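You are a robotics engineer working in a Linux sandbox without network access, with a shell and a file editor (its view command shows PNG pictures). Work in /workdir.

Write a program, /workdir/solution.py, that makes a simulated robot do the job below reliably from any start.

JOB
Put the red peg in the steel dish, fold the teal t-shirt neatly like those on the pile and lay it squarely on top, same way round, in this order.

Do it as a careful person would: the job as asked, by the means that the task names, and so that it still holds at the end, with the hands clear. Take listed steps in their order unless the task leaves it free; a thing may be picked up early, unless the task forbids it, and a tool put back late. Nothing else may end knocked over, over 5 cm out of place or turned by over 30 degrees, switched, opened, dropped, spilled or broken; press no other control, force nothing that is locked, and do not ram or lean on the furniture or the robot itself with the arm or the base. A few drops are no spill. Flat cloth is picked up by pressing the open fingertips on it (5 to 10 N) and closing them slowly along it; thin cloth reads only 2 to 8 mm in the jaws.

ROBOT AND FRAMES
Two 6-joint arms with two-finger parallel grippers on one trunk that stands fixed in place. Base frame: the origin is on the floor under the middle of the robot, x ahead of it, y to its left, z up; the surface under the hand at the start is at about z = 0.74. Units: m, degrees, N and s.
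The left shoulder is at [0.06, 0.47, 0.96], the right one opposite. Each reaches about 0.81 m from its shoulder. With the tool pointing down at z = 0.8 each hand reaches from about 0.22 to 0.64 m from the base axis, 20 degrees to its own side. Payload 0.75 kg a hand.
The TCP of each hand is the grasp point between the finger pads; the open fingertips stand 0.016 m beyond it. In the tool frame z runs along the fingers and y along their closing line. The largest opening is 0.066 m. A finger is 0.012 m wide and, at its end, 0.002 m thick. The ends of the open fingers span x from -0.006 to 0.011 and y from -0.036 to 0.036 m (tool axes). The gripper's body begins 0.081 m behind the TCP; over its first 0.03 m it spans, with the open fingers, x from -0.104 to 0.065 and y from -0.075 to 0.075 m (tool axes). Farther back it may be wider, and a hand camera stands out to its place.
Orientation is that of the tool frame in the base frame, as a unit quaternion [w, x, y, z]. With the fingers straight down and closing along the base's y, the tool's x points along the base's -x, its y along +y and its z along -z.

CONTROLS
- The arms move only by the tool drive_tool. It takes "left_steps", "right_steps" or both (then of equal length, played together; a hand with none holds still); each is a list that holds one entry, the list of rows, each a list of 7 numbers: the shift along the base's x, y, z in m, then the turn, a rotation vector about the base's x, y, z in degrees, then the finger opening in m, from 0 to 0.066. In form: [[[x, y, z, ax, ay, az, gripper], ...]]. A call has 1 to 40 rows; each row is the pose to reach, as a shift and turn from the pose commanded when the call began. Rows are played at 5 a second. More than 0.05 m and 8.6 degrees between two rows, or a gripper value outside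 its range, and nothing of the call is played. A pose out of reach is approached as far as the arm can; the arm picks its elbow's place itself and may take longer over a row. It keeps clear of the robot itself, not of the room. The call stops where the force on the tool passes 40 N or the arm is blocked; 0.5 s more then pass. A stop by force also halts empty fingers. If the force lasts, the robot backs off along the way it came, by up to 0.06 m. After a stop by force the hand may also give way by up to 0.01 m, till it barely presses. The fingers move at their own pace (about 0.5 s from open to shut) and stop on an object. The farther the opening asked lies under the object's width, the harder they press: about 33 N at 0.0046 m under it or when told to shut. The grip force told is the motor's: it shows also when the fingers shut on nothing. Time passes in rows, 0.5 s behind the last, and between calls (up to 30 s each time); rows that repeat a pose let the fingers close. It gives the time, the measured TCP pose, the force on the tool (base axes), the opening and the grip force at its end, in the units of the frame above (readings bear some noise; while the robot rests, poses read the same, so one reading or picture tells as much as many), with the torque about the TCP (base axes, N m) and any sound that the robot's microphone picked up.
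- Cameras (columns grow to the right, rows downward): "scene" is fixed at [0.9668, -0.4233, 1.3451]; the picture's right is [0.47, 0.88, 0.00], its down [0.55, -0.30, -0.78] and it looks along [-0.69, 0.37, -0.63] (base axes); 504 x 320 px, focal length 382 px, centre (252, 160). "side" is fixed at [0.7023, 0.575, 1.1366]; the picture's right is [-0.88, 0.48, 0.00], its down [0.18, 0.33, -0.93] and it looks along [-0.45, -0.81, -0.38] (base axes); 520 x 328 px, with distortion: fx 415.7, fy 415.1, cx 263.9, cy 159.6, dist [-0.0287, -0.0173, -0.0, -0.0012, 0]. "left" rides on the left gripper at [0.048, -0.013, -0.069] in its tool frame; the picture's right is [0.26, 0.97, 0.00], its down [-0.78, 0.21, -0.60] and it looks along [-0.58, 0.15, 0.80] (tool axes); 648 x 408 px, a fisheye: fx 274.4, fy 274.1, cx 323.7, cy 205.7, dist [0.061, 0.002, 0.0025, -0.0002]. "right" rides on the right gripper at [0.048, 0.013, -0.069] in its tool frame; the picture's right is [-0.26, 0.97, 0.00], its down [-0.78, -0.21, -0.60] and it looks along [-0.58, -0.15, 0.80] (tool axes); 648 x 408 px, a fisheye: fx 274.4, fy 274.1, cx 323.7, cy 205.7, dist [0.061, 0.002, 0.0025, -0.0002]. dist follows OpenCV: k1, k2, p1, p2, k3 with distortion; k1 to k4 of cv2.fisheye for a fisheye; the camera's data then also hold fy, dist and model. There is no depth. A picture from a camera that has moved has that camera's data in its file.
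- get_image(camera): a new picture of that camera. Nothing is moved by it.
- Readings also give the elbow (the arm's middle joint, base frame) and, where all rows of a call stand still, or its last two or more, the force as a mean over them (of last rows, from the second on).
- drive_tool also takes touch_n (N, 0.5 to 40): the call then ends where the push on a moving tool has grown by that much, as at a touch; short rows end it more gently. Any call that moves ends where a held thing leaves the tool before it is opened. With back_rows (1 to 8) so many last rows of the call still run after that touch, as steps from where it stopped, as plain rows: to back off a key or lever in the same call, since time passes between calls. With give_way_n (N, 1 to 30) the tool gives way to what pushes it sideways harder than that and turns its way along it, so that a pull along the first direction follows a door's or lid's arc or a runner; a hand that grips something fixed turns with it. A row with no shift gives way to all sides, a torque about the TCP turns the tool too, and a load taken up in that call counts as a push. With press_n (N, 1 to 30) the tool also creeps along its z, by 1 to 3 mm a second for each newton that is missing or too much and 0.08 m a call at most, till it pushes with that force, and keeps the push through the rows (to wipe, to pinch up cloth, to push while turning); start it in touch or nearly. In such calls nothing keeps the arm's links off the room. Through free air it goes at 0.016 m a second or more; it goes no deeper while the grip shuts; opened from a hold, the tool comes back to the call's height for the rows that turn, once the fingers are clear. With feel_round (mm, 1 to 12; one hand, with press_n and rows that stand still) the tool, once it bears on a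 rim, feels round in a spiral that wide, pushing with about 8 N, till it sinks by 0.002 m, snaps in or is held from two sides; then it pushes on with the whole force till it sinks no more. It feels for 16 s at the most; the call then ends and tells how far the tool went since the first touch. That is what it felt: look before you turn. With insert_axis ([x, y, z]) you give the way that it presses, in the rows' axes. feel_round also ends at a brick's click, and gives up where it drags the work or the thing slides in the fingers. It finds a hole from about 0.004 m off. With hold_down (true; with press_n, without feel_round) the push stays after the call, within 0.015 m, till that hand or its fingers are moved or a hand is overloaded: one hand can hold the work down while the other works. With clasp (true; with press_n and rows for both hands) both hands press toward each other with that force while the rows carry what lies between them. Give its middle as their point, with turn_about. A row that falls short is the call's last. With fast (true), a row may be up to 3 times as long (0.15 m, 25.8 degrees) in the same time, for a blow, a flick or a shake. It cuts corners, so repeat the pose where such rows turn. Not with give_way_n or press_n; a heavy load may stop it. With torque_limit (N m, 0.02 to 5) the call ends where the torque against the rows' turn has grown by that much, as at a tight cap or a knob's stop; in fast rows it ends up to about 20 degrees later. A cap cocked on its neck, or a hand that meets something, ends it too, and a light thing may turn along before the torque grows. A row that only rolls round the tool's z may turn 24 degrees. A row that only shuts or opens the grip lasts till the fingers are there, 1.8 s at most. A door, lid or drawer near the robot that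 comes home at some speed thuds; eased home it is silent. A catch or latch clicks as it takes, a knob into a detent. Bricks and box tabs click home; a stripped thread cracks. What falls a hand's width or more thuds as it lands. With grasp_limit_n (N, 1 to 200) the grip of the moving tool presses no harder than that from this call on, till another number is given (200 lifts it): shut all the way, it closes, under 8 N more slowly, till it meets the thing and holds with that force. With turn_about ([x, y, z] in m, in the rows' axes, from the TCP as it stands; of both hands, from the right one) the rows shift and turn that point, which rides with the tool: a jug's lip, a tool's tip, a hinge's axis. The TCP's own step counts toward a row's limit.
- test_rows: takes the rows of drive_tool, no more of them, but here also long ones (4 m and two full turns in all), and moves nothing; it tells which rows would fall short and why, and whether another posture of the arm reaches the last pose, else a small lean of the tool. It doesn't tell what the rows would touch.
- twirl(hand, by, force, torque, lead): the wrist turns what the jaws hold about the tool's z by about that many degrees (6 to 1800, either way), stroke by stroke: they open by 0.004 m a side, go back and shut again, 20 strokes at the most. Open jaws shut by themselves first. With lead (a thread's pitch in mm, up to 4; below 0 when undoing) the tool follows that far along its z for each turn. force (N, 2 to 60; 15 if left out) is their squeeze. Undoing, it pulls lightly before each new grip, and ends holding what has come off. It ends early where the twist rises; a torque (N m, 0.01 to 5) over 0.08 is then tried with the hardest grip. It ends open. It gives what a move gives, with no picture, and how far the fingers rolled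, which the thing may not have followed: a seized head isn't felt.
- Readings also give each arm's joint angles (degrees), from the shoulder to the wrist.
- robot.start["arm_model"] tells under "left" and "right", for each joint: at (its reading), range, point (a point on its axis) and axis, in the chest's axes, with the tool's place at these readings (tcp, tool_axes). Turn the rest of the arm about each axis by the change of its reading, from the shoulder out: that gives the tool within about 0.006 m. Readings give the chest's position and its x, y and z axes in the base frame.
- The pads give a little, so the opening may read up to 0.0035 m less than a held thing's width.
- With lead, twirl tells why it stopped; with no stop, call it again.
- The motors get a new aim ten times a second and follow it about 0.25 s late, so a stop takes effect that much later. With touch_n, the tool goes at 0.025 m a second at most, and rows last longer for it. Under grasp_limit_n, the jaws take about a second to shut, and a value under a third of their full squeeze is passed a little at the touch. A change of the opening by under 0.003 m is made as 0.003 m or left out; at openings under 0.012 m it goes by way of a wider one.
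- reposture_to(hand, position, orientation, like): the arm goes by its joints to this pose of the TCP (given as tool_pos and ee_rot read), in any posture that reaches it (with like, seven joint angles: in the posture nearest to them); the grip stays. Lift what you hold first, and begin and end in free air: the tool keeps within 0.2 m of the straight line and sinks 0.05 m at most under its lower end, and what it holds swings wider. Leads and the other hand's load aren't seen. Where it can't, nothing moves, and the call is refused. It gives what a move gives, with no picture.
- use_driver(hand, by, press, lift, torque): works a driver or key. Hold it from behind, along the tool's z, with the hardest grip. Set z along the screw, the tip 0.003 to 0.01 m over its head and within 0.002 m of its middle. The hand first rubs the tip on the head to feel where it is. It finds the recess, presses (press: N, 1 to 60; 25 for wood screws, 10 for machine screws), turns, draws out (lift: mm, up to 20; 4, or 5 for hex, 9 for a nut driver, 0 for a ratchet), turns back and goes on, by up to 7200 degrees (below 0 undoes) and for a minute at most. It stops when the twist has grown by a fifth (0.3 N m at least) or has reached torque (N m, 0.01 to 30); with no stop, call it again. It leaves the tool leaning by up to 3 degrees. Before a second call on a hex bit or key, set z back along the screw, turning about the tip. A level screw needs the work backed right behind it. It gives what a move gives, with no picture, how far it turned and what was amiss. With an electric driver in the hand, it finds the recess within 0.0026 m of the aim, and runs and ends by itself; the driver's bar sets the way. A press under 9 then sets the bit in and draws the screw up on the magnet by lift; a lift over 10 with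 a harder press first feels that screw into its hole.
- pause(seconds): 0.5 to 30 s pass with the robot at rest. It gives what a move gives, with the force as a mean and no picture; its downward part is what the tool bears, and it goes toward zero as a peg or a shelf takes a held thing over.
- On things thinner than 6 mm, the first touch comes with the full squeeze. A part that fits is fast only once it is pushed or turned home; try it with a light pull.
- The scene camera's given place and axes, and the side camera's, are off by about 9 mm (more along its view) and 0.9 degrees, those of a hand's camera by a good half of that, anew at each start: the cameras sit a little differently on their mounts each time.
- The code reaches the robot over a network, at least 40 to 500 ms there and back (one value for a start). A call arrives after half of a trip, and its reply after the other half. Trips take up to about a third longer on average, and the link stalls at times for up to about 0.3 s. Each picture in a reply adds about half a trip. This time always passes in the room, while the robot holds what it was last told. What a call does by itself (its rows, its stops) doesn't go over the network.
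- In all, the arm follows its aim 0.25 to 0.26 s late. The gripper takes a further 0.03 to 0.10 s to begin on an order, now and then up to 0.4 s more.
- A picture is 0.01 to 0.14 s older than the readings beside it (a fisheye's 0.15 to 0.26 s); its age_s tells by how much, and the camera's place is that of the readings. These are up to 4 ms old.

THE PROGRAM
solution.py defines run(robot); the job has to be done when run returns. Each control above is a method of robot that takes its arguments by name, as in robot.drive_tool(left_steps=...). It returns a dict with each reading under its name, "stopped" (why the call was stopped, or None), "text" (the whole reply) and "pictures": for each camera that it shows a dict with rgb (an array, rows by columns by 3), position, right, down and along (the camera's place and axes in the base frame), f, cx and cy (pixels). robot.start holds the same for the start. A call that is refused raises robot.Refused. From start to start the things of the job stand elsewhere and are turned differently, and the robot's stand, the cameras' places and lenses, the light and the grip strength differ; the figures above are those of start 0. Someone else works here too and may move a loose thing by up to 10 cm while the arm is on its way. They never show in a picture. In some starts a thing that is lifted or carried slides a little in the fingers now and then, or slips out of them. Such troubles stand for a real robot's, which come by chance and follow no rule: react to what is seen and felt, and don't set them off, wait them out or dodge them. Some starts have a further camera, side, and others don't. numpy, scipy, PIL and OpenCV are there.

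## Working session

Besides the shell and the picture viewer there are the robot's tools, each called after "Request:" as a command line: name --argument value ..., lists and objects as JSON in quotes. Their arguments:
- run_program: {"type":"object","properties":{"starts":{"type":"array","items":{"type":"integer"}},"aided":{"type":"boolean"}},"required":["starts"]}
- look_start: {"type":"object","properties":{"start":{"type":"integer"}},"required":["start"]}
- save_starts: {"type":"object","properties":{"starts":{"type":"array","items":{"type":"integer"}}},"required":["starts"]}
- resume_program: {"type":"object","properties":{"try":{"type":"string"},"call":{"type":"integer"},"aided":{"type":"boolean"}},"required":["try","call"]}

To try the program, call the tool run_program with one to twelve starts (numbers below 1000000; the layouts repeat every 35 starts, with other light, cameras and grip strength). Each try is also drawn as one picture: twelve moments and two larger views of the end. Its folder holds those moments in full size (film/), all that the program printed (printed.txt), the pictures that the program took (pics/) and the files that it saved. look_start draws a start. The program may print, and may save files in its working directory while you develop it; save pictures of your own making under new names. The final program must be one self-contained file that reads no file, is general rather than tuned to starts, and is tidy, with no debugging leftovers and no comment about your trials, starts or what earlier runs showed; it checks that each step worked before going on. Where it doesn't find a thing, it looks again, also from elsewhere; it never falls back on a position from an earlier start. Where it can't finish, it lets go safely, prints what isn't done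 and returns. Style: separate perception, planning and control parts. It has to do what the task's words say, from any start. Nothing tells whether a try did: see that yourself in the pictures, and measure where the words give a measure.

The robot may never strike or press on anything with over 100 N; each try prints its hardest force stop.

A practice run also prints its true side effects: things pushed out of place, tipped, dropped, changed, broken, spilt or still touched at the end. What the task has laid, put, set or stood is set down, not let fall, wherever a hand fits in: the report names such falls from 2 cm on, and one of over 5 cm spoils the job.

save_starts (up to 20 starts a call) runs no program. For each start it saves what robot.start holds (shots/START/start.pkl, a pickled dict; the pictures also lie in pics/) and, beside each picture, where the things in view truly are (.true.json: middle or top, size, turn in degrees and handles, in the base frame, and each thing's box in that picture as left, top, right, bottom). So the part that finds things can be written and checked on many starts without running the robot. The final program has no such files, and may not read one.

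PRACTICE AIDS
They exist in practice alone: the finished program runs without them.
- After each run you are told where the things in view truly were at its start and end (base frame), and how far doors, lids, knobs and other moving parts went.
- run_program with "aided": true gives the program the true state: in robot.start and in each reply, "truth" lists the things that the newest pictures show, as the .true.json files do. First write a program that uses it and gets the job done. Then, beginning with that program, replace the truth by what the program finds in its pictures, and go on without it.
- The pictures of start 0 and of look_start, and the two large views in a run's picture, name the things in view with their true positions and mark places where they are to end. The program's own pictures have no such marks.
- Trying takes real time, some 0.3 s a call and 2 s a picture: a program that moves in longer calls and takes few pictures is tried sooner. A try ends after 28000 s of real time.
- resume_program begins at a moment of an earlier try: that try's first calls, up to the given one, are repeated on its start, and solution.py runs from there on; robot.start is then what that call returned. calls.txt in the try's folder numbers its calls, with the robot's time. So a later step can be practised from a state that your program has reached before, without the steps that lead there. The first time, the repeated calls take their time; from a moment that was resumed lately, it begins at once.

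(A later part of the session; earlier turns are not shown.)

```bash
cd /workdir && cat src/40_job.py
```

```text
# ======================================================================================
# The job
# ======================================================================================

V = {}


class Job:
    def __init__(self, robot):
        self.rig = Rig(robot)
        self.shirt = self.pile = self.peg = self.dish = None

    # ---- Looking round ----

    def get_bearings(self):
        rig = self.rig
        tag('cal')
        views = [rig.view(hand, rig.robot.start) for hand in HANDS]
        for left, right in ((((0.32, 0.20), 0.27, 0, 0), ((0.30, -0.15), 0.27, 0, 0)),
                            (((0.50, 0.22), 0.20, 0, 12), ((0.48, -0.14), 0.20, 20, 15)),
                            (((0.50, 0.27), 0.16, -80, 20), ((0.45, -0.10), 0.18, 80, 25)),
                            (((0.30, 0.30), 0.17, -60, 10), ((0.31, -0.05), 0.17, 60, 15))):
            views += rig.look({"left": hand_pose(*left), "right": hand_pose(*right)})
        for hand in HANDS:
            rig[hand].eye.mount = find_mount([view for view in views if view.eye is rig[hand].eye])
        self.shirt, quality = calibrate(views, [rig[hand].eye for hand in HANDS])
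        show(self.shirt, quality)
        tag('side')
        views = [view for view in views if view.eye is rig["right"].eye]
        near = []
        for spot, yaw in (((0.33, -0.38), 80), ((0.40, -0.33), 0)):
            near += rig.look({"right": look_pose("right", spot, yaw, 0.32)})
        self.pile = find_pile(near + views[:2], self.shirt.scale)
        self.dish = find_dish(near + views)
        self.peg = find_peg(near + views, self.pile)
        report(self)

    # ---- The peg ----

    def pick_peg(self):
        rig = self.rig
        tag('peg')
        peg, yaw = self.peg, wrap(self.peg.angle - 20, 180) + 20
        for height in (0.12, 0.05, 0.05, 0.05):
            views = rig.look({"right": reaching_pose("right", peg.origin, height, tool_axes(yaw), OPEN)})
            expected, peg = peg, find_peg(views, self.pile, peg.origin)
            if peg is None:
                rig.rise(["right"], 0.1)
                peg = find_peg(rig.look({"right": look_pose("right", expected.origin, -40, 0.2)}) + rig.look({"right": look_pose("right", expected.origin, 60, 0.2)}), self.pile, expected.origin)
                log('  PEG AGAIN', peg and peg.origin)
                yaw = wrap(peg.angle - 20, 180) + 20
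                rig.go({"right": reaching_pose("right", peg.origin, 0.12, tool_axes(yaw), OPEN)})
                continue
            yaw = wrap(peg.angle - 20, 180) + 20 if height > 0.1 else yaw + wrap(peg.angle - yaw, 180)
            if height < 0.1 and np.linalg.norm(peg.origin - expected.origin) < 0.015:
                break
        grip = reaching_pose("right", peg.origin, 0.003, tool_axes(yaw), 0.04)
        rig.move({"right": raised(grip, 0.025)})
        rig.move({"right": grip}, step=0.01, trust=0.0)
        rig.move({"right": [grip._replace(opening=0.0)] * 3}, trust=0.0)
        held_at = rig["right"].tip[2] - TABLE
        rig.rise(["right"], 0.10)
        return held_at

    def put_peg_in_dish(self):
        rig = self.rig
        held_at = self.pick_peg()
        tag('dish')
        views = rig.look({"right": look_pose("right", self.dish.origin + [-0.07, 0.13], 0, 0.14, 0.0)})
        self.dish = find_dish(views, self.dish.origin) or self.dish
        log('  dish score', find_dish.score); report(self)
        yaw = wrap(self.dish.angle + 45, 180) - 45
        down = reaching_pose("right", self.dish.origin, held_at + 0.006, tool_axes(yaw))
        rig.go({"right": raised(down, 0.07)})
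        rig.view("right")
        rig.move({"right": down}, step=0.012, trust=0.0)
        rig.move({"right": [down._replace(opening=0.028)] * 3}, trust=0.0)
        rig.rise(["right"], 0.07)
        views = rig.look({"right": look_pose("right", self.dish.origin, yaw, 0.2)})
        self.peg, self.dish = find_peg(views, self.pile, self.dish.origin, TABLE + 0.004), find_dish(views, self.dish.origin)
        report(self)

    # ---- The shirt ----

    def find_shirt(self, name):
        tag(name)
        frame, first, last = self.shirt.frame, self.shirt.outline[:, 0].min(), self.shirt.outline[:, 0].max()
        views = self.rig.look({"left": look_pose("left", frame(max(last - 0.11, first + 0.28), 0.015), frame.angle - 90),
                               "right": look_pose("right", frame(first + 0.025, 0.015), frame.angle - 90)})
        self.shirt, quality = search(views, self.shirt)
        show(self.shirt, quality)
        return views

    def slide(self, goal, spots, yaws):
        paths = slide_paths(self.shirt.frame, goal, {hand: np.array(spot) for hand, spot in spots.items()}, yaws, 0.006 + self.shirt.thickness ** 2 * 8)
        self.rig.go({hand: raised(path[0], 0.1) for hand, path in paths.items()})
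        self.rig.press_along(paths, V.get('sf', 6))
        self.rig.rise(HANDS, 0.06)
        self.shirt = self.shirt.but(goal)

    def pinch(self, places, name, lean=0.0, sweep=0.015, tilts={}):
        """Pinch the shirt's edge at places (point, inward angle, facing, bite); gives the grips and local frames."""
        rig, grips, frames = self.rig, {}, {}

        def grip_in(hand, frame, extra):
            point, inward, facing, bite = places[hand]
            return EdgeGrip(hand, frame(*point), frame.angle + inward, facing, bite + extra, tilts.get(hand, 0.0), 0.0, lean, sweep)

        hands = list(places)
        for extra in (0.0, 0.006, 0.012):
            tag(name + ' hover')
            hover = {hand: grip_in(hand, frames.get(hand, self.shirt.frame), extra).at_edge(0.045 + self.shirt.thickness)
                     ._replace(opening=OPEN) for hand in hands}
            for hand, view in zip(hands, rig.look(hover)):
                frames[hand] = align([view], self.shirt, places[hand][0], 0.015, 0.003)[0].frame
                grips[hand] = grip_in(hand, frames[hand], extra)
                log('  local', hand, ((frames[hand](*places[hand][0]) - self.shirt.frame(*places[hand][0])) * 1000).round())
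            rig.move({hand: grips[hand].at_edge(0.02 + self.shirt.thickness) for hand in hands})
            rig.press_along({hand: [grips[hand].at_edge(0.006 + self.shirt.thickness / 5, shut) for shut in np.linspace(0, 1, 9)]
                             for hand in hands}, V.get('hf', 7) if name == 'half' else 7)
            tag(name + ' pinch'); [rig.view(hand) for hand in hands]
            hands = [hand for hand in hands if not rig.holds_cloth(hand)]
            if not hands:
                return grips, frames
            log('  MISSED', hands)
            rig.rise(hands, 0.04, 0.02)
        raise GiveUp("the cloth does not stay in the fingers")

    def fold_side(self, side, name):
        rig, k = self.rig, self.shirt.scale
        half = 0.0945
        mirror = {"left": half + V.get('wl', 0.013), "right": half + V.get('wr', 0.011)}
        bite = V.get('bite', 0.036)
        places = {"left": ((0.30 * k, side * 0.237 * k), -side * 90, -side, V.get('bl', bite)),
                  "right": ((0.025, side * 0.167 * k), -side * 90, side, bite)}
        grips, frames = self.pinch(places, name)
        paths = {}
        for hand, grip in grips.items():
            s, t = frames[hand].local(grip.spot)
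            points = arch(grip.spot, frames[hand](s, 2 * side * mirror[hand] - t), V.get('rise', 0.7), (0.008, V.get('z1', 0.018)))
            paths[hand] = grip.carry(points, (0, -V.get('l1', 15)), 0, (grip.tilt, 0))
        rig.move({hand: path[:6] for hand, path in paths.items()}, step=0.03, trust=0.9)
        rig.move({hand: path[6:] for hand, path in paths.items()}, step=0.03)
        tag(name + ' over'); [rig.view(hand) for hand in HANDS]
        rig.move({hand: release_path(hand, rig[hand].aim, -side * self.shirt.frame.across, V.get('gr', 0.014), V.get('comb', 0.03)) for hand in HANDS})
        self.shirt = self.shirt.but(**{"left" if side > 0 else "right": side * np.array([half - 0.01, half])})

    def fold_in_half(self):
        rig, shirt = self.rig, self.shirt
        middle = (shirt.folds["left"] + shirt.folds["right"]) / 2
        bite, apart = V.get('hb', 0.023), V.get('ht', 0.072)
        places = {"left": ((0.0, middle[0] + apart - 0.003), 6, 1, bite), "right": ((0.0, middle[0] - apart), 0, -1, bite)}
        rig.go({"left": hand_pose(shirt.frame(0.03, middle[0] + apart), 0.17, shirt.frame.angle + 90, -13),
                "right": hand_pose(shirt.frame(0.0, -0.19), 0.17, shirt.frame.angle - 90, -13)})
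        grips, frames = self.pinch(places, 'half', tilts=dict.fromkeys(HANDS, -13))
        top = V.get('H', 0.26)
        centre = np.mean([grip.spot for grip in grips.values()], 0)
        pull = -V.get('pull', 0.1) * shirt.frame.along
        spread = V.get('spread', 0.009)
        spots = {hand: grip.spot + side * spread * shirt.frame.across for (hand, grip), side in zip(grips.items(), (1, -1))}
        rig.move({hand: grip.carry(descent(spots[hand] + pull, spots[hand], (top, 0.014), 0.0)[::-1], 0, 0, grip.tilt)
                  for hand, grip in grips.items()}, step=0.03, trust=0.9)
        tag('half lifted'); scene(rig)
        views = [rig.view(hand) for hand in HANDS]
        drag = top - 0.1 - pull @ shirt.frame.along
        far = (0.44 * shirt.scale, middle[1])
        found, quality = max((align(views, shirt.but(shirt.frame.moved(-drag - more, 0)), far, 0.03, 0.003, radius=0.11, swivel=V.get('sw', 2))
                              for more in (-0.03, 0, 0.03)), key=lambda pair: pair[1])
        show(found, quality); log('  dragged', shirt.frame.local(found.frame.origin).round(3), 'guess', round(drag, 3), 'far', found.frame(*far).round(3))
        frame = found.frame.moved(0, (found.folds["left"][1] + found.folds["right"][1]) / 2)
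        twist = wrap(frame.angle - shirt.frame.angle)
        land = V.get('land', 0.405) * shirt.scale
        paths = {}
        for (hand, grip), side in zip(grips.items(), (1, -1)):
            end = frame(land - bite, side * (np.linalg.norm(grip.spot - centre) + spread))
            points = descent(spots[hand] + pull, end, (top, V.get('hz', 0.028)), V.get('sag', 0.4))
            paths[hand] = grip.carry(points, (0, -V.get('hl', 10)), (0, twist + (8 if side > 0 else 0)), grip.tilt)
        rig.move(paths, step=0.03)
        tag('half over'); [rig.view(hand) for hand in HANDS]
        rig.move({hand: release_path(hand, rig[hand].aim, frame.along, 0.016, V.get('hcomb', 0.03)) for hand in HANDS})
        rig.go({"left": hand_pose((0.38, 0.22), 0.25, -160), "right": hand_pose((0.42, -0.15), 0.25, -36)})
        self.shirt = Garment(frame, shirt.scale).folded(0.185, 0.235)

    # ---- The pile ----

    def look_at_pile(self, name):
        tag(name)
        seen = self.rig.look({"right": look_pose("right", self.pile.shirt.middle.origin + [0.03, 0], 0, 0.32)})
        found = find_pile(seen, self.shirt.scale, self.pile)
        log('  pile found', bool(found))
        self.pile = found or self.pile
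        report(self)

    def push_pile(self, hand, goal, tilts):
        rig = self.rig
        approach, path = push_path(self.pile, goal, tilts)
        rig.go({hand: raised(approach, 0.11)})
        rig.move({hand: raised(approach, 0.025)}, step=0.03)
        rig.move({hand: approach}, step=0.012, trust=0.3)
        rig.view(hand)
        for first in range(0, len(path), 5):
            rig.move({hand: path[first:first + 5]}, trust=0.3)
        rig.view(hand); scene(rig)
        back = path[-1]._replace(tcp=path[-1].tcp + approach.tcp - path[0].tcp)
        rig.move({hand: [back, raised(back, 0.12)]}, step=0.03)
        self.pile = self.pile.at(goal)

    def turn_bundle(self):
        tag('slide4')
        middle = self.shirt.frame.local(self.shirt.middle.origin)
        arm = 0.097 * heading(-40)
        self.slide(Frame(V.get('bc', (0.32, 0.10)), 150).moved(*-middle), {"left": middle + arm, "right": middle - arm}, {"left": 5, "right": -73})

    def lay_on_pile(self):
        rig = self.rig
        tag('bundle')
        views = rig.look({"left": look_pose("left", self.shirt.middle.origin + [0.02, 0.05], -60, 0.25),
                          "right": look_pose("right", self.pile.shirt.middle.origin + [0.03, -0.03], 60, 0.3)})
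        self.shirt, quality = align(views[:1], self.shirt, slack=0.006)
        show(self.shirt, quality)
        shirt, bite, apart = self.shirt, V.get('pb', 0.04), V.get('pt', 0.062)
        middle = np.interp(np.mean(shirt.folds["waist"]) + 0.05, (0, shirt.length), (shirt.folds["left"] + shirt.folds["right"]) / 2)
        edge = lambda t: (np.interp(t, (-0.1, 0.1), shirt.folds["waist"]), t)
        places = {"left": (edge(middle - apart), 0, -1, bite), "right": (edge(middle + apart), 0, -1, bite)}
        tilts = {"left": -V.get('tl', 28), "right": V.get('tr', 15)}
        rig.go({hand: hand_pose(shirt.frame(*places[hand][0]), 0.17, shirt.frame.angle + 90 * places[hand][2], tilts[hand]) for hand in HANDS})
        grips, frames = self.pinch(places, 'bundle', sweep=0.02, tilts=tilts)
        goal, level, length = self.pile.shirt.middle, self.pile.top - TABLE + 0.005, shirt.folded_length - bite
        twist, high, hang = wrap(goal.angle + 180 - shirt.frame.angle), level + length + 0.02, V.get('hang', -20)
        centre, spread = np.mean([grip.spot for grip in grips.values()], 0), V.get('ps', 0.004)
        half = np.linalg.norm(grips["left"].spot - centre) + spread

        def carry(points, leans, twists):
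            turned = [heading(shirt.frame.angle + angle - 90) for angle in np.linspace(*np.broadcast_to(twists, 2), len(points))]
            return {hand: grip.carry(points + side * half * lifted(np.array(turned), 0), leans, twists, grip.tilt)
                    for (hand, grip), side in zip(grips.items(), (1, -1))}

        apex = centre + V.get('fwd', 0.05) * shirt.frame.along
        rig.move(carry(descent(apex, centre, (high, 0.015), 0.7)[::-1], (0, hang / 2), 0), step=0.03, trust=0.9)
        tag('hanging'); scene(rig); [rig.view(hand) for hand in HANDS]
        end = goal(bite - shirt.folded_length / 2 - V.get('px', -0.003), 0)
        start = end + (length + V.get('drag', 0.0)) * goal.along
        rig.move(carry(lifted(np.linspace(apex, start, 9), high), (hang / 2, hang), (0, twist)), step=0.03)
        scene(rig); [rig.view(hand) for hand in HANDS]
        paths = carry(descent(start, end, (level + length - V.get('dip', 0.0), level + V.get('pz', 0.024)), V.get('psag', 0.3)), (hang, V.get('pl1', 0)), twist)
        rig.move({hand: path[:6] for hand, path in paths.items()}, step=0.02)
        tag('laying'); scene(rig); [rig.view(hand) for hand in HANDS]
        rig.move({hand: path[6:] for hand, path in paths.items()}, step=0.02)
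        tag('laid'); scene(rig); [rig.view(hand) for hand in HANDS]
        rig.move({hand: release_path(hand, rig[hand].aim, -goal.along, V.get('pg', 0.024), V.get('pcomb', 0.02)) for hand in HANDS})
        tag('on pile')
        rig.go({"left": look_pose("left", goal.origin + [0.03, 0.3], 30, 0.2)})
        rig.look({"left": look_pose("left", goal.origin + [0.03, 0.25], -90, 0.22), "right": look_pose("right", goal.origin + [0.01, 0], 0, 0.32)})

    def move_to_pile(self):
        rig = self.rig
        self.turn_bundle()
        rig.go({"left": look_pose("left", self.shirt.middle.origin + [0.02, 0.12], -60, 0.25)})
        self.look_at_pile('pile')
        home = self.pile.shirt.middle
        self.push_pile("right", Frame(V.get('pc', (0.33, -0.14)), home.angle), (V.get('t1', 25),) * 2)
        self.look_at_pile('pile near')
        self.lay_on_pile()
        tag('return')
        near = self.pile.shirt.middle
        rig.go({"right": look_pose("right", near.origin + [0.03, -0.1], 0, 0.3)})
        self.push_pile("left", Frame(near.origin + (home.origin - near.origin) * (-0.205 - near.origin[1]) / (home.origin[1] - near.origin[1]), near.angle), (38, 38))
        rig.go({"left": look_pose("left", (0.35, 0.3))})
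        self.push_pile("right", home, (27, 36))
        tag('end')
        rig.look({"right": look_pose("right", home.origin + [0.0, 0.03], 90, 0.3)})
        rig.look({"right": look_pose("right", home.origin + [0.01, 0], 0, 0.32)})
        rig.look({"right": hand_pose(home.origin + [0.03, 0.2], 0.12, 90, -15)}); scene(rig)

    def do(self):
        self.get_bearings()
        self.put_peg_in_dish()
        tag('slide1')
        self.slide(Frame((0.47, -0.10), 84), {"left": (0.35, 0.06), "right": (0.06, -0.07)}, {"left": -30, "right": 10})
        self.find_shirt('rot')
        self.fold_side(1, 'near')
        self.find_shirt('near')
        tag('slide2')
        self.slide(Frame((0.32, -0.11), 90), {"left": (0.39, -0.03), "right": (0.05, -0.025)}, {"left": -30, "right": 40})
        self.find_shirt('slid')
        self.fold_side(-1, 'far')
        self.find_shirt('far')
        tag('slide3')
        middle = np.mean([self.shirt.folds["left"][0], self.shirt.folds["right"][0]])
        self.slide(Frame((0.363, -0.09), 54), {"left": (0.415, 0.0), "right": (0.04, middle)}, {"left": 0, "right": 80})
        self.find_shirt('strip')
        self.fold_in_half()
        self.find_shirt('half')
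        self.move_to_pile()
```

```bash
cd /workdir && cat src/00_head.py src/20_plan.py src/30_ctl.py
```

```text
"""Put the red peg in the steel dish, fold the teal t-shirt and lay it on the pile.

Parts: geometry, perception (pictures to outlines), planning (outlines to hand paths),
control (hand paths to robot calls) and the job itself, which checks each step.
"""
from collections import namedtuple

import cv2
import numpy as np
from scipy.ndimage import map_coordinates
from scipy.optimize import least_squares
from scipy.spatial.transform import Rotation

HANDS = ("left", "right")
TABLE = 0.74
OPEN = 0.066


class GiveUp(Exception):
    """The job cannot be carried on."""


# ======================================================================================
# Geometry
# ======================================================================================

Pose = namedtuple("Pose", "tcp axes opening")
FINGERTIP = np.array([0.0043, 0.0, 0.016])


def turn(rotation_vector):
    return Rotation.from_rotvec(rotation_vector, degrees=True).as_matrix()


def turn_between(start, end):
    return Rotation.from_matrix(end @ start.T).as_rotvec(degrees=True)


def heading(degrees):
    return np.array([np.cos(np.radians(degrees)), np.sin(np.radians(degrees))])


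def bearing(vector):
    return np.degrees(np.arctan2(vector[1], vector[0]))


def wrap(degrees, period=360.0):
    return (degrees + period / 2) % period - period / 2


class Frame:
    """A place and a direction on the table: s runs along it and t to its left."""

    def __init__(self, origin, angle):
        self.origin = np.array(origin[:2], float)
        self.angle = float(angle)
        self.along = heading(angle)
        self.across = heading(angle + 90)

    def __call__(self, s, t):
        return self.origin + s * self.along + t * self.across

    def place(self, points):
        return self.origin + np.asarray(points) @ np.array([self.along, self.across])

    def local(self, points):
        return (np.asarray(points)[..., :2] - self.origin) @ np.array([self.along, self.across]).T

    def moved(self, s, t, angle=0.0, pivot=(0.0, 0.0)):
        """This frame turned about one of its own points and shifted along its own axes."""
        centre = self(pivot[0] + s, pivot[1] + t)
        return Frame(centre - Frame((0, 0), self.angle + angle)(*pivot), self.angle + angle)


def rectangle(s0, s1, t0, t1):
    return np.array([(s0, t0), (s1, t0), (s1, t1), (s0, t1)])


def rounded_rectangle(length, width, radius):
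    corners = rectangle(radius - length / 2, length / 2 - radius, radius - width / 2, width / 2 - radius)
    return np.array([corner + radius * heading(180 + 90 * i + angle)
                     for i, corner in enumerate(corners) for angle in range(0, 91, 30)])


def cut(polygon, start, end):
    """The part of a polygon to the left of the line through two points."""
    offset, line = polygon - start, np.subtract(end, start)
    side = line[0] * offset[:, 1] - line[1] * offset[:, 0]
    kept = []
    for a, b, side_a, side_b in zip(polygon, np.roll(polygon, -1, 0), side, np.roll(side, -1)):
        if side_a >= 0:
            kept.append(a)
        if side_a * side_b < 0:
            kept.append(a + (b - a) * side_a / (side_a - side_b))
    return np.array(kept) if len(kept) > 2 else polygon


def outside_by(points, polygon):
    """Signed distance of points from an anticlockwise polygon, positive outside it."""
    edge = np.roll(polygon, -1, 0) - polygon
    offset = points[:, None] - polygon
    share = np.clip((offset * edge).sum(-1) / ((edge * edge).sum(-1) + 1e-12), 0, 1)
    gap = np.linalg.norm(offset - share[..., None] * edge, axis=-1).min(1)
    straddles = (offset[..., 1] >= 0) != (offset[..., 1] >= edge[:, 1])
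    left_of = (edge[:, 0] * offset[..., 1] - edge[:, 1] * offset[..., 0]) * edge[:, 1] > 0
    return np.where((straddles & left_of).sum(1) % 2 == 1, -gap, gap)


class Chain:
    """An arm's kinematics, from the model that the robot gives."""

    JOINTS = [0, 1, 3, 4, 5, 6]

    def __init__(self, start, hand):
        model, chest = start["arm_model"][hand], np.array(start["chest position"])
        self.zero, self.limits, self.points, self.axes = (
            np.array(model[key], float)[self.JOINTS] for key in ("at", "range", "point", "axis"))
        self.points += chest
        self.axes /= np.linalg.norm(self.axes, axis=1, keepdims=True)
        self.tcp = np.array(model["tcp"]) + chest
        self.tool = Rotation.from_matrix(np.array(model["tool_axes"]).T).as_matrix()

    def forward(self, joints):
        """The TCP, the tool's axes and their change (m and rad) for a radian of each joint."""
        rotation, shift, axes, points = np.eye(3), np.zeros(3), [], []
        for axis, point, step in zip(self.axes, self.points, turn(self.axes * (joints - self.zero)[:, None])):
            axes.append(rotation @ axis)
            points.append(rotation @ point + shift)
            shift = shift + rotation @ (point - step @ point)
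            rotation = rotation @ step
        tcp = rotation @ self.tcp + shift
        return tcp, rotation @ self.tool, np.vstack([np.cross(axes, tcp - np.array(points)).T, np.array(axes).T])

    def inverse(self, pose, joints):
        """Joint angles near the given ones for a pose, and by how far they miss it."""
        weight = np.repeat([1.0, 0.2], 3)
        for _ in range(60):
            tcp, axes, jacobian = self.forward(joints)
            miss = np.r_[pose.tcp - tcp, np.radians(turn_between(axes, pose.axes))] * weight
            if np.linalg.norm(miss) < 1e-4:
                break
            jacobian = jacobian * weight[:, None]
            pull = jacobian.T @ miss
            free = np.where(pull > 0, joints < self.limits[:, 1], joints > self.limits[:, 0])
            jacobian = jacobian * free
            damping = 1e-4 + 0.2 * np.linalg.norm(miss)
            step = np.degrees(np.linalg.solve(jacobian.T @ jacobian + damping * np.eye(6), jacobian.T @ miss))
            joints = np.clip(joints + step * min(1, 10 / np.abs(step).max()), *self.limits.T)
        return joints, np.linalg.norm(miss)


def nudged(pose, change):
    """A pose changed by a shift (m) and a turn (rad)."""
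    return Pose(pose.tcp + change[:3], turn(np.degrees(change[3:])) @ pose.axes, pose.opening)


def raised(pose, height):
    return pose._replace(tcp=pose.tcp + [0, 0, height])


def blend(a, b, share):
    return Pose(a.tcp + share * (b.tcp - a.tcp), turn(share * turn_between(a.axes, b.axes)) @ a.axes,
                a.opening + share * (b.opening - a.opening))


# ======================================================================================
# Planning
# ======================================================================================

SHOULDERS = {"left": np.array([0.06, 0.47, 0.96]), "right": np.array([0.06, -0.47, 0.96])}
# The arm's links, its elbow's lowest place from the shoulder (out, up) and the front edge of the base (x, z).
FOREARM, STRETCH, HAND_LENGTH = 0.299, 0.58, 0.194
LOW_ELBOW = (0.284, 0.115)
BASE_EDGE = (0.168, 0.905)
COLUMN_ROOM = 0.175
GRIPPER_BODY = np.array([(x, side * y, z) for x, y in ((-0.104, 0.04), (-0.03, 0.075), (0.065, 0.075))
                         for side in (-1, 1) for z in (-0.081, -0.111)])


def overreach(hand, pose):
    """By how far a pose lies beyond the arm's easy reach."""
    wrist = pose.tcp - HAND_LENGTH * pose.axes[:, 2] - SHOULDERS[hand]
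    drop = max(LOW_ELBOW[1] - wrist[2] + 0.012, 0)
    return max(np.linalg.norm(wrist) - STRETCH, np.hypot(np.hypot(*wrist[:2]) - LOW_ELBOW[0], drop) - FOREARM)


def meets_base(pose):
    corners = pose.tcp + GRIPPER_BODY @ pose.axes.T
    wrist = pose.tcp - HAND_LENGTH * pose.axes[:, 2]
    return (((corners[:, 0] < BASE_EDGE[0]) & (corners[:, 2] < BASE_EDGE[1])).any()
            or min(np.hypot(*(wrist - shoulder)[:2]) for shoulder in SHOULDERS.values()) < COLUMN_ROOM)


def tip_pose(spot, height, axes, opening):
    """The pose with the fingertips over a spot and the lowest of them so high above the table."""
    rise = 0.005 * abs(axes[2, 0]) + opening / 2 * abs(axes[2, 1])
    return Pose(np.r_[spot, TABLE + height + rise] - axes @ FINGERTIP, axes, opening)


def tool_axes(yaw, tilt=0.0, lean=0.0):
    """Fingers down, with the camera facing yaw; tilt swings them that way and lean to the left of it."""
    return Rotation.from_euler("ZYX", [yaw, -tilt, lean], degrees=True).as_matrix() @ np.diag([-1.0, 1.0, -1.0])


def hand_pose(spot, height, yaw, tilt=0.0, lean=0.0, opening=OPEN):
    return tip_pose(spot, height, tool_axes(yaw, tilt, lean), opening)


def reaching_pose(hand, spot, height, axes, opening=0.0):
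    """Like tip_pose, but slanted as far as is needed to reach the spot or to keep off the base."""
    away = heading(bearing(spot - SHOULDERS[hand][:2]))
    pose = tip_pose(spot, height, axes, opening)
    for _ in range(60):
        if overreach(hand, pose) > 0:
            slant = [away[1], -away[0], 0]
        elif meets_base(pose):
            slant = [0, 1, 0]
        else:
            break
        pose = tip_pose(spot, height, turn(slant) @ pose.axes, opening)
    return pose


def look_pose(hand, spot, yaw=0.0, height=0.3, opening=OPEN):
    """A pose from which the hand's camera shows the surroundings of a spot."""
    spot = np.array(spot) - 0.05 * height * heading(yaw)
    while overreach(hand, hand_pose(spot, height, yaw, -8)) > 0:
        spot = spot - 0.005 * heading(bearing(spot - SHOULDERS[hand][:2]))
    while meets_base(hand_pose(spot, height, yaw, -8)):
        spot = spot + [0.005, 0]
    return hand_pose(spot, height, yaw, -8, opening=opening)


def wrist_roll(hand, pose):
    """The last joint's angle for a pose with the fingers about straight down."""
    wrist = pose.tcp - HAND_LENGTH * pose.axes[:, 2] - SHOULDERS[hand]
    return wrap(bearing(-pose.axes[:, 0]) - bearing(wrist))


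def free_path(hand, start, end):
    """A way through free air on which the wrist does not roll past its stop, and a moment's rest."""
    half = blend(start, end, 0.5)
    if abs(wrap(wrist_roll(hand, half) - (wrist_roll(hand, start) + wrist_roll(hand, end)) / 2)) > 90:
        half = half._replace(axes=half.axes @ turn([0, 0, 180]))
    return [half, end, end, end]


def against_drift(hand, path):
    """A path offset for how a pressing hand drifts outward, creeps along its fingers and lags by friction."""
    tips = np.array([pose.tcp[:2] for pose in path])
    steps = np.diff(tips, axis=0, prepend=tips[:1])
    offsets = []
    for pose, tip, step in zip(path, tips, steps):
        reach = tip - SHOULDERS[hand][:2]
        offsets.append(0.004 * step / (np.linalg.norm(step) + 0.0005) - 0.016 * reach
                       - 0.065 * (reach @ reach) * pose.axes[:2, 2])
    return [pose._replace(tcp=pose.tcp + np.r_[offset, 0]) for pose, offset in zip(path, offsets)]


def slide_paths(start, end, spots, yaws, height):
    """Paths of fingertips that press on cloth and take it from one frame to another."""
    pivot = np.mean(list(spots.values()), 0)
    angle = wrap(end.angle - start.angle)
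    shift = start.local(end(*pivot)) - pivot
    shares = np.linspace(0, 1, 1 + int(max(2, np.linalg.norm(shift) / 0.02, abs(angle) / 5.5)))
    frames = [start.moved(*shift * share, angle * share, pivot) for share in shares]
    return {hand: [reaching_pose(hand, frame(*(spot + 0.02 * share * (spot - pivot))), height,
                                 tool_axes(yaws[hand] + angle * share)) for frame, share in zip(frames, shares)]
            for hand, spot in spots.items()}


def push_path(pile, goal, tilts):
    """Where the open fingers come down beside a pile, and their path that takes it sideways to a goal."""
    start = pile.shirt.middle
    side = np.sign(start.local(goal.origin)[1])
    contact = -side * (pile.shirt.width / 2 + 0.010)
    shares = np.linspace(0, 1, 2 + int(np.linalg.norm(goal.origin - start.origin) / 0.016))
    frames = [start.moved(*start.local(goal.origin) * share, wrap(goal.angle - start.angle) * share) for share in shares]
    path = [hand_pose(frame(0, contact), 0.005, frame.angle + 90 * side, tilt)
            for frame, tilt in zip(frames, np.linspace(*tilts, len(frames)))]
    return path[0]._replace(tcp=path[0].tcp - 0.013 * side * np.r_[start.across, 0]), path


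class EdgeGrip:
    """A pinch across the cloth's edge: one finger pins the cloth, the other sweeps the edge against it.

    The camera faces along the edge, to the left (facing 1) or the right (-1) of the inward direction.
    """

    def __init__(self, hand, edge, inward, facing, bite, tilt=0.0, level=0.0, lean=0.0, sweep=0.015):
        self.hand, self.edge, self.inward, self.facing = hand, np.array(edge), inward, facing
        self.level, self.lean, self.opening = level, lean, min(bite + sweep, OPEN)
        self.spot = self.edge + bite * heading(inward)
        self.tilt = tilt
        while 0 <= self.tilt < 24 and overreach(hand, self.at_edge(0.0)) > 0:
            self.tilt += 1

    def axes(self, tilt, lean, twist=0.0):
        """A positive lean points the fingers inward."""
        return tool_axes(self.inward + twist + 90 * self.facing, tilt, -self.facing * lean)

    def at_edge(self, height, shut=0.0):
        opening = self.opening * (1 - shut)
        return tip_pose(self.spot - opening / 2 * heading(self.inward), self.level + height,
                        self.axes(self.tilt, self.lean), opening)

    def carry(self, points, leans, twists=0.0, tilts=0.0):
        """Poses through points (x, y, height), the lean and the twist changing evenly between two values."""
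        angles = (np.linspace(*np.broadcast_to(pair, 2), len(points)) for pair in (tilts, leans, twists))
        return [reaching_pose(self.hand, point[:2], point[2], self.axes(*angle))
                for point, *angle in zip(np.array(points), *angles)]


def arch(start, end, rise, heights):
    """Points on half an ellipse from one spot to another."""
    angles = np.linspace(0, np.pi, 13)[1:]
    shares = (1 - np.cos(angles)) / 2
    lift = rise * np.linalg.norm(end - start) / 2 * np.sin(angles)
    return np.c_[start + shares[:, None] * (end - start), np.interp(shares, (0, 1), heights) + lift]


def descent(start, end, heights, sag):
    """Points from over one spot down to another, on a quarter ellipse or, with a sag of 1, on its chord."""
    shares = np.linspace(0, 1, 11)
    forward = np.sin(shares * np.pi / 2) * (1 - sag) + shares * sag
    down = (1 - np.cos(shares * np.pi / 2)) * (1 - sag) + shares * sag
    return np.c_[start + forward[:, None] * (end - start), np.interp(down, (0, 1), heights)]


def release_path(hand, pose, direction, opening, comb):
    """Open a little, comb the cloth's edge flat along a direction and rise."""
    tip = pose.tcp + pose.axes @ FINGERTIP
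    height = tip[2] - TABLE - 0.005 * abs(pose.axes[2, 0])
    steps = [(0, 0)] * 3 + [(comb * share, 0) for share in (1 / 3, 2 / 3, 1)] + [(comb, 0.025), (comb, 0.06)]
    return [reaching_pose(hand, tip[:2] + along * direction, height + up, pose.axes, opening) for along, up in steps]


# ======================================================================================
# Control
# ======================================================================================

class Arm:
    """One arm: where it is, where it is aimed, and what must be commanded to get it there."""

    # The joints trail their command by about this much (degrees), as their friction holds them back.
    LAG = np.array([0.25, 1.1, 0.9, 0.7, 0.6, 0.5])
    # A pressing hand stays behind its command by this much (m) times the square of its reach (m).
    GIVE = 0.065
    # A free hand sags by this much (m) times the square of its reach (m).
    SAG = 0.05

    def __init__(self, hand, start):
        self.hand = hand
        self.chain = Chain(start, hand)
        self.eye = HandEye()
        self.read(start)
        self.lag = np.zeros(6)
        self.sent = self.reading
        self.stay()

    def read(self, reply):
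        w, x, y, z = reply[self.hand + "_ee_rot"]
        self.reading = Pose(np.array(reply[self.hand + "_tool_pos"], float),
                            Rotation.from_quat([x, y, z, w]).as_matrix(),
                            float(np.clip(reply[self.hand + "_width"], 0, OPEN)))
        self.joints = np.array(reply[self.hand + "_joint angles"], float)[Chain.JOINTS]
        self.jacobian = self.chain.forward(self.joints)[2]
        self.force = np.array(reply[self.hand + "_wrist_force"])

    @property
    def pose(self):
        return nudged(self.reading, self.eye.error(self.jacobian))

    @property
    def tip(self):
        pose = self.pose
        return pose.tcp + pose.axes @ FINGERTIP

    def stay(self, opening=None):
        """Aim at where the hand is."""
        self.aim = self.pose._replace(opening=self.reading.opening if opening is None else opening)
        self.aim_joints, self.aim_jacobian = self.joints, self.jacobian

    def command_for(self, pose):
        """Aim at the next pose; gives the command that makes up for the arm's errors and friction."""
        told = nudged(pose, -self.eye.error(self.aim_jacobian))
        joints = self.chain.inverse(told, self.aim_joints)[0]
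        self.lag = np.clip(self.lag + 2 * (joints - self.aim_joints), -self.LAG, self.LAG)
        self.aim, self.aim_joints, self.aim_jacobian = pose, joints, self.chain.forward(joints)[2]
        return nudged(pose, self.aim_jacobian @ np.radians(self.lag) - self.eye.error(self.aim_jacobian))

    def rows_for(self, poses):
        origin, reach, rows = self.sent, self.aim_jacobian[2, 1], []
        for pose in poses:
            command = self.command_for(pose)
            shift, twist = command.tcp - self.sent.tcp, turn_between(self.sent.axes, command.axes)
            shift *= min(1, 0.047 / (np.linalg.norm(shift) + 1e-9))
            twist *= min(1, 8.4 / (np.linalg.norm(twist) + 1e-9))
            self.sent = nudged(self.sent, np.r_[shift, np.radians(twist)])
            row = raised(self.sent, self.SAG * (self.aim_jacobian[2, 1] ** 2 - reach ** 2))
            rows.append(np.r_[row.tcp - origin.tcp, turn_between(origin.axes, row.axes), np.clip(pose.opening, 0, OPEN)].tolist())
        return rows

    def learn(self, share):
        """Let later commands make up for a share of what the hand has missed its command by."""
        felt = nudged(self.reading, self.aim_jacobian @ np.radians(self.lag))
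        miss = np.r_[felt.tcp - self.sent.tcp, np.radians(turn_between(self.sent.axes, felt.axes))]
        self.sent = nudged(self.sent, share * miss)

    def note_press(self):
        """Take in that pressing has carried the command on, beyond what the fingers touch."""
        along = self.sent.axes[:, 2]
        depth = self.GIVE * self.jacobian[2, 1] ** 2
        self.sent = self.sent._replace(tcp=self.sent.tcp + along * (depth - (self.sent.tcp - self.reading.tcp) @ along))


class Rig:
    """Both arms and their cameras."""

    def __init__(self, robot):
        self.robot = robot
        self.arms = {hand: Arm(hand, robot.start) for hand in HANDS}

    def __getitem__(self, hand):
        return self.arms[hand]

    def _note(self, reply):
        self.reply = reply
        for arm in self.arms.values():
            arm.read(reply)

    def view(self, hand, reply=None):
        reply = reply or self.robot.get_image(camera=hand)
        self.shown = reply
        arm = self[hand]
        return View(reply["pictures"][hand], arm.reading, arm.jacobian, arm.eye)

    def go(self, poses):
        """Take hands to poses through free air."""
        return self.move({hand: free_path(hand, self[hand].aim, pose) for hand, pose in poses.items()})

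    def look(self, poses):
        """Take hands to poses and give what their cameras show there."""
        self.go(poses)
        return [self.view(hand) for hand in poses]

    def move(self, paths, step=0.043, twist=8.0, trust=0.6, **options):
        """Move hands together along lists of poses of equal length; tells whether they got through."""
        paths = {hand: [self[hand].aim] + (path if isinstance(path, list) else [path]) for hand, path in paths.items()}
        poses = {hand: [] for hand in paths}
        for legs in zip(*(zip(path, path[1:]) for path in paths.values())):
            count = int(np.ceil(max(1, *(np.linalg.norm(b.tcp - a.tcp) / step for a, b in legs),
                                    *(np.linalg.norm(turn_between(a.axes, b.axes)) / twist for a, b in legs)) - 1e-6))
            for hand, (a, b) in zip(paths, legs):
                poses[hand] += [blend(a, b, (k + 1) / count) for k in range(count)]
        for first in range(0, len(poses[next(iter(poses))]), 40):
            steps = {hand + "_steps": [self[hand].rows_for(poses[hand][first:first + 40])] for hand in poses}
            self._note(self.robot.drive_tool(**steps, **options))
            halted = bool(self.reply["stopped"]) or "out of reach" in self.reply["text"]
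            for hand in poses:
                if halted:
                    self[hand].stay(self[hand].aim.opening)
                    self[hand].learn(1.0)
                elif "press_n" in options:
                    self[hand].note_press()
                else:
                    self[hand].learn(trust)
            if halted:
                return False
        return True

    def press_along(self, paths, force=7.0):
        """Come down to the paths' first poses, then follow the paths with a steady push."""
        self.move({hand: raised(path[0], 0.012) for hand, path in paths.items()})
        self.move({hand: path[0] for hand, path in paths.items()}, step=0.01, trust=0.0)
        return self.move({hand: [path[0]] + against_drift(hand, [path[0]] * 3 + path) for hand, path in paths.items()},
                         press_n=force)

    def rise(self, hands, height, opening=None):
        """Lift hands straight up, with the same opening or another."""
        aims = {hand: self[hand].aim if opening is None else self[hand].aim._replace(opening=opening) for hand in hands}
        return self.move({hand: raised(aim, height) for hand, aim in aims.items()}, step=0.03, trust=0.9)

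    def holds_cloth(self, hand):
        return 0.0008 < self[hand].reading.opening < 0.02
```

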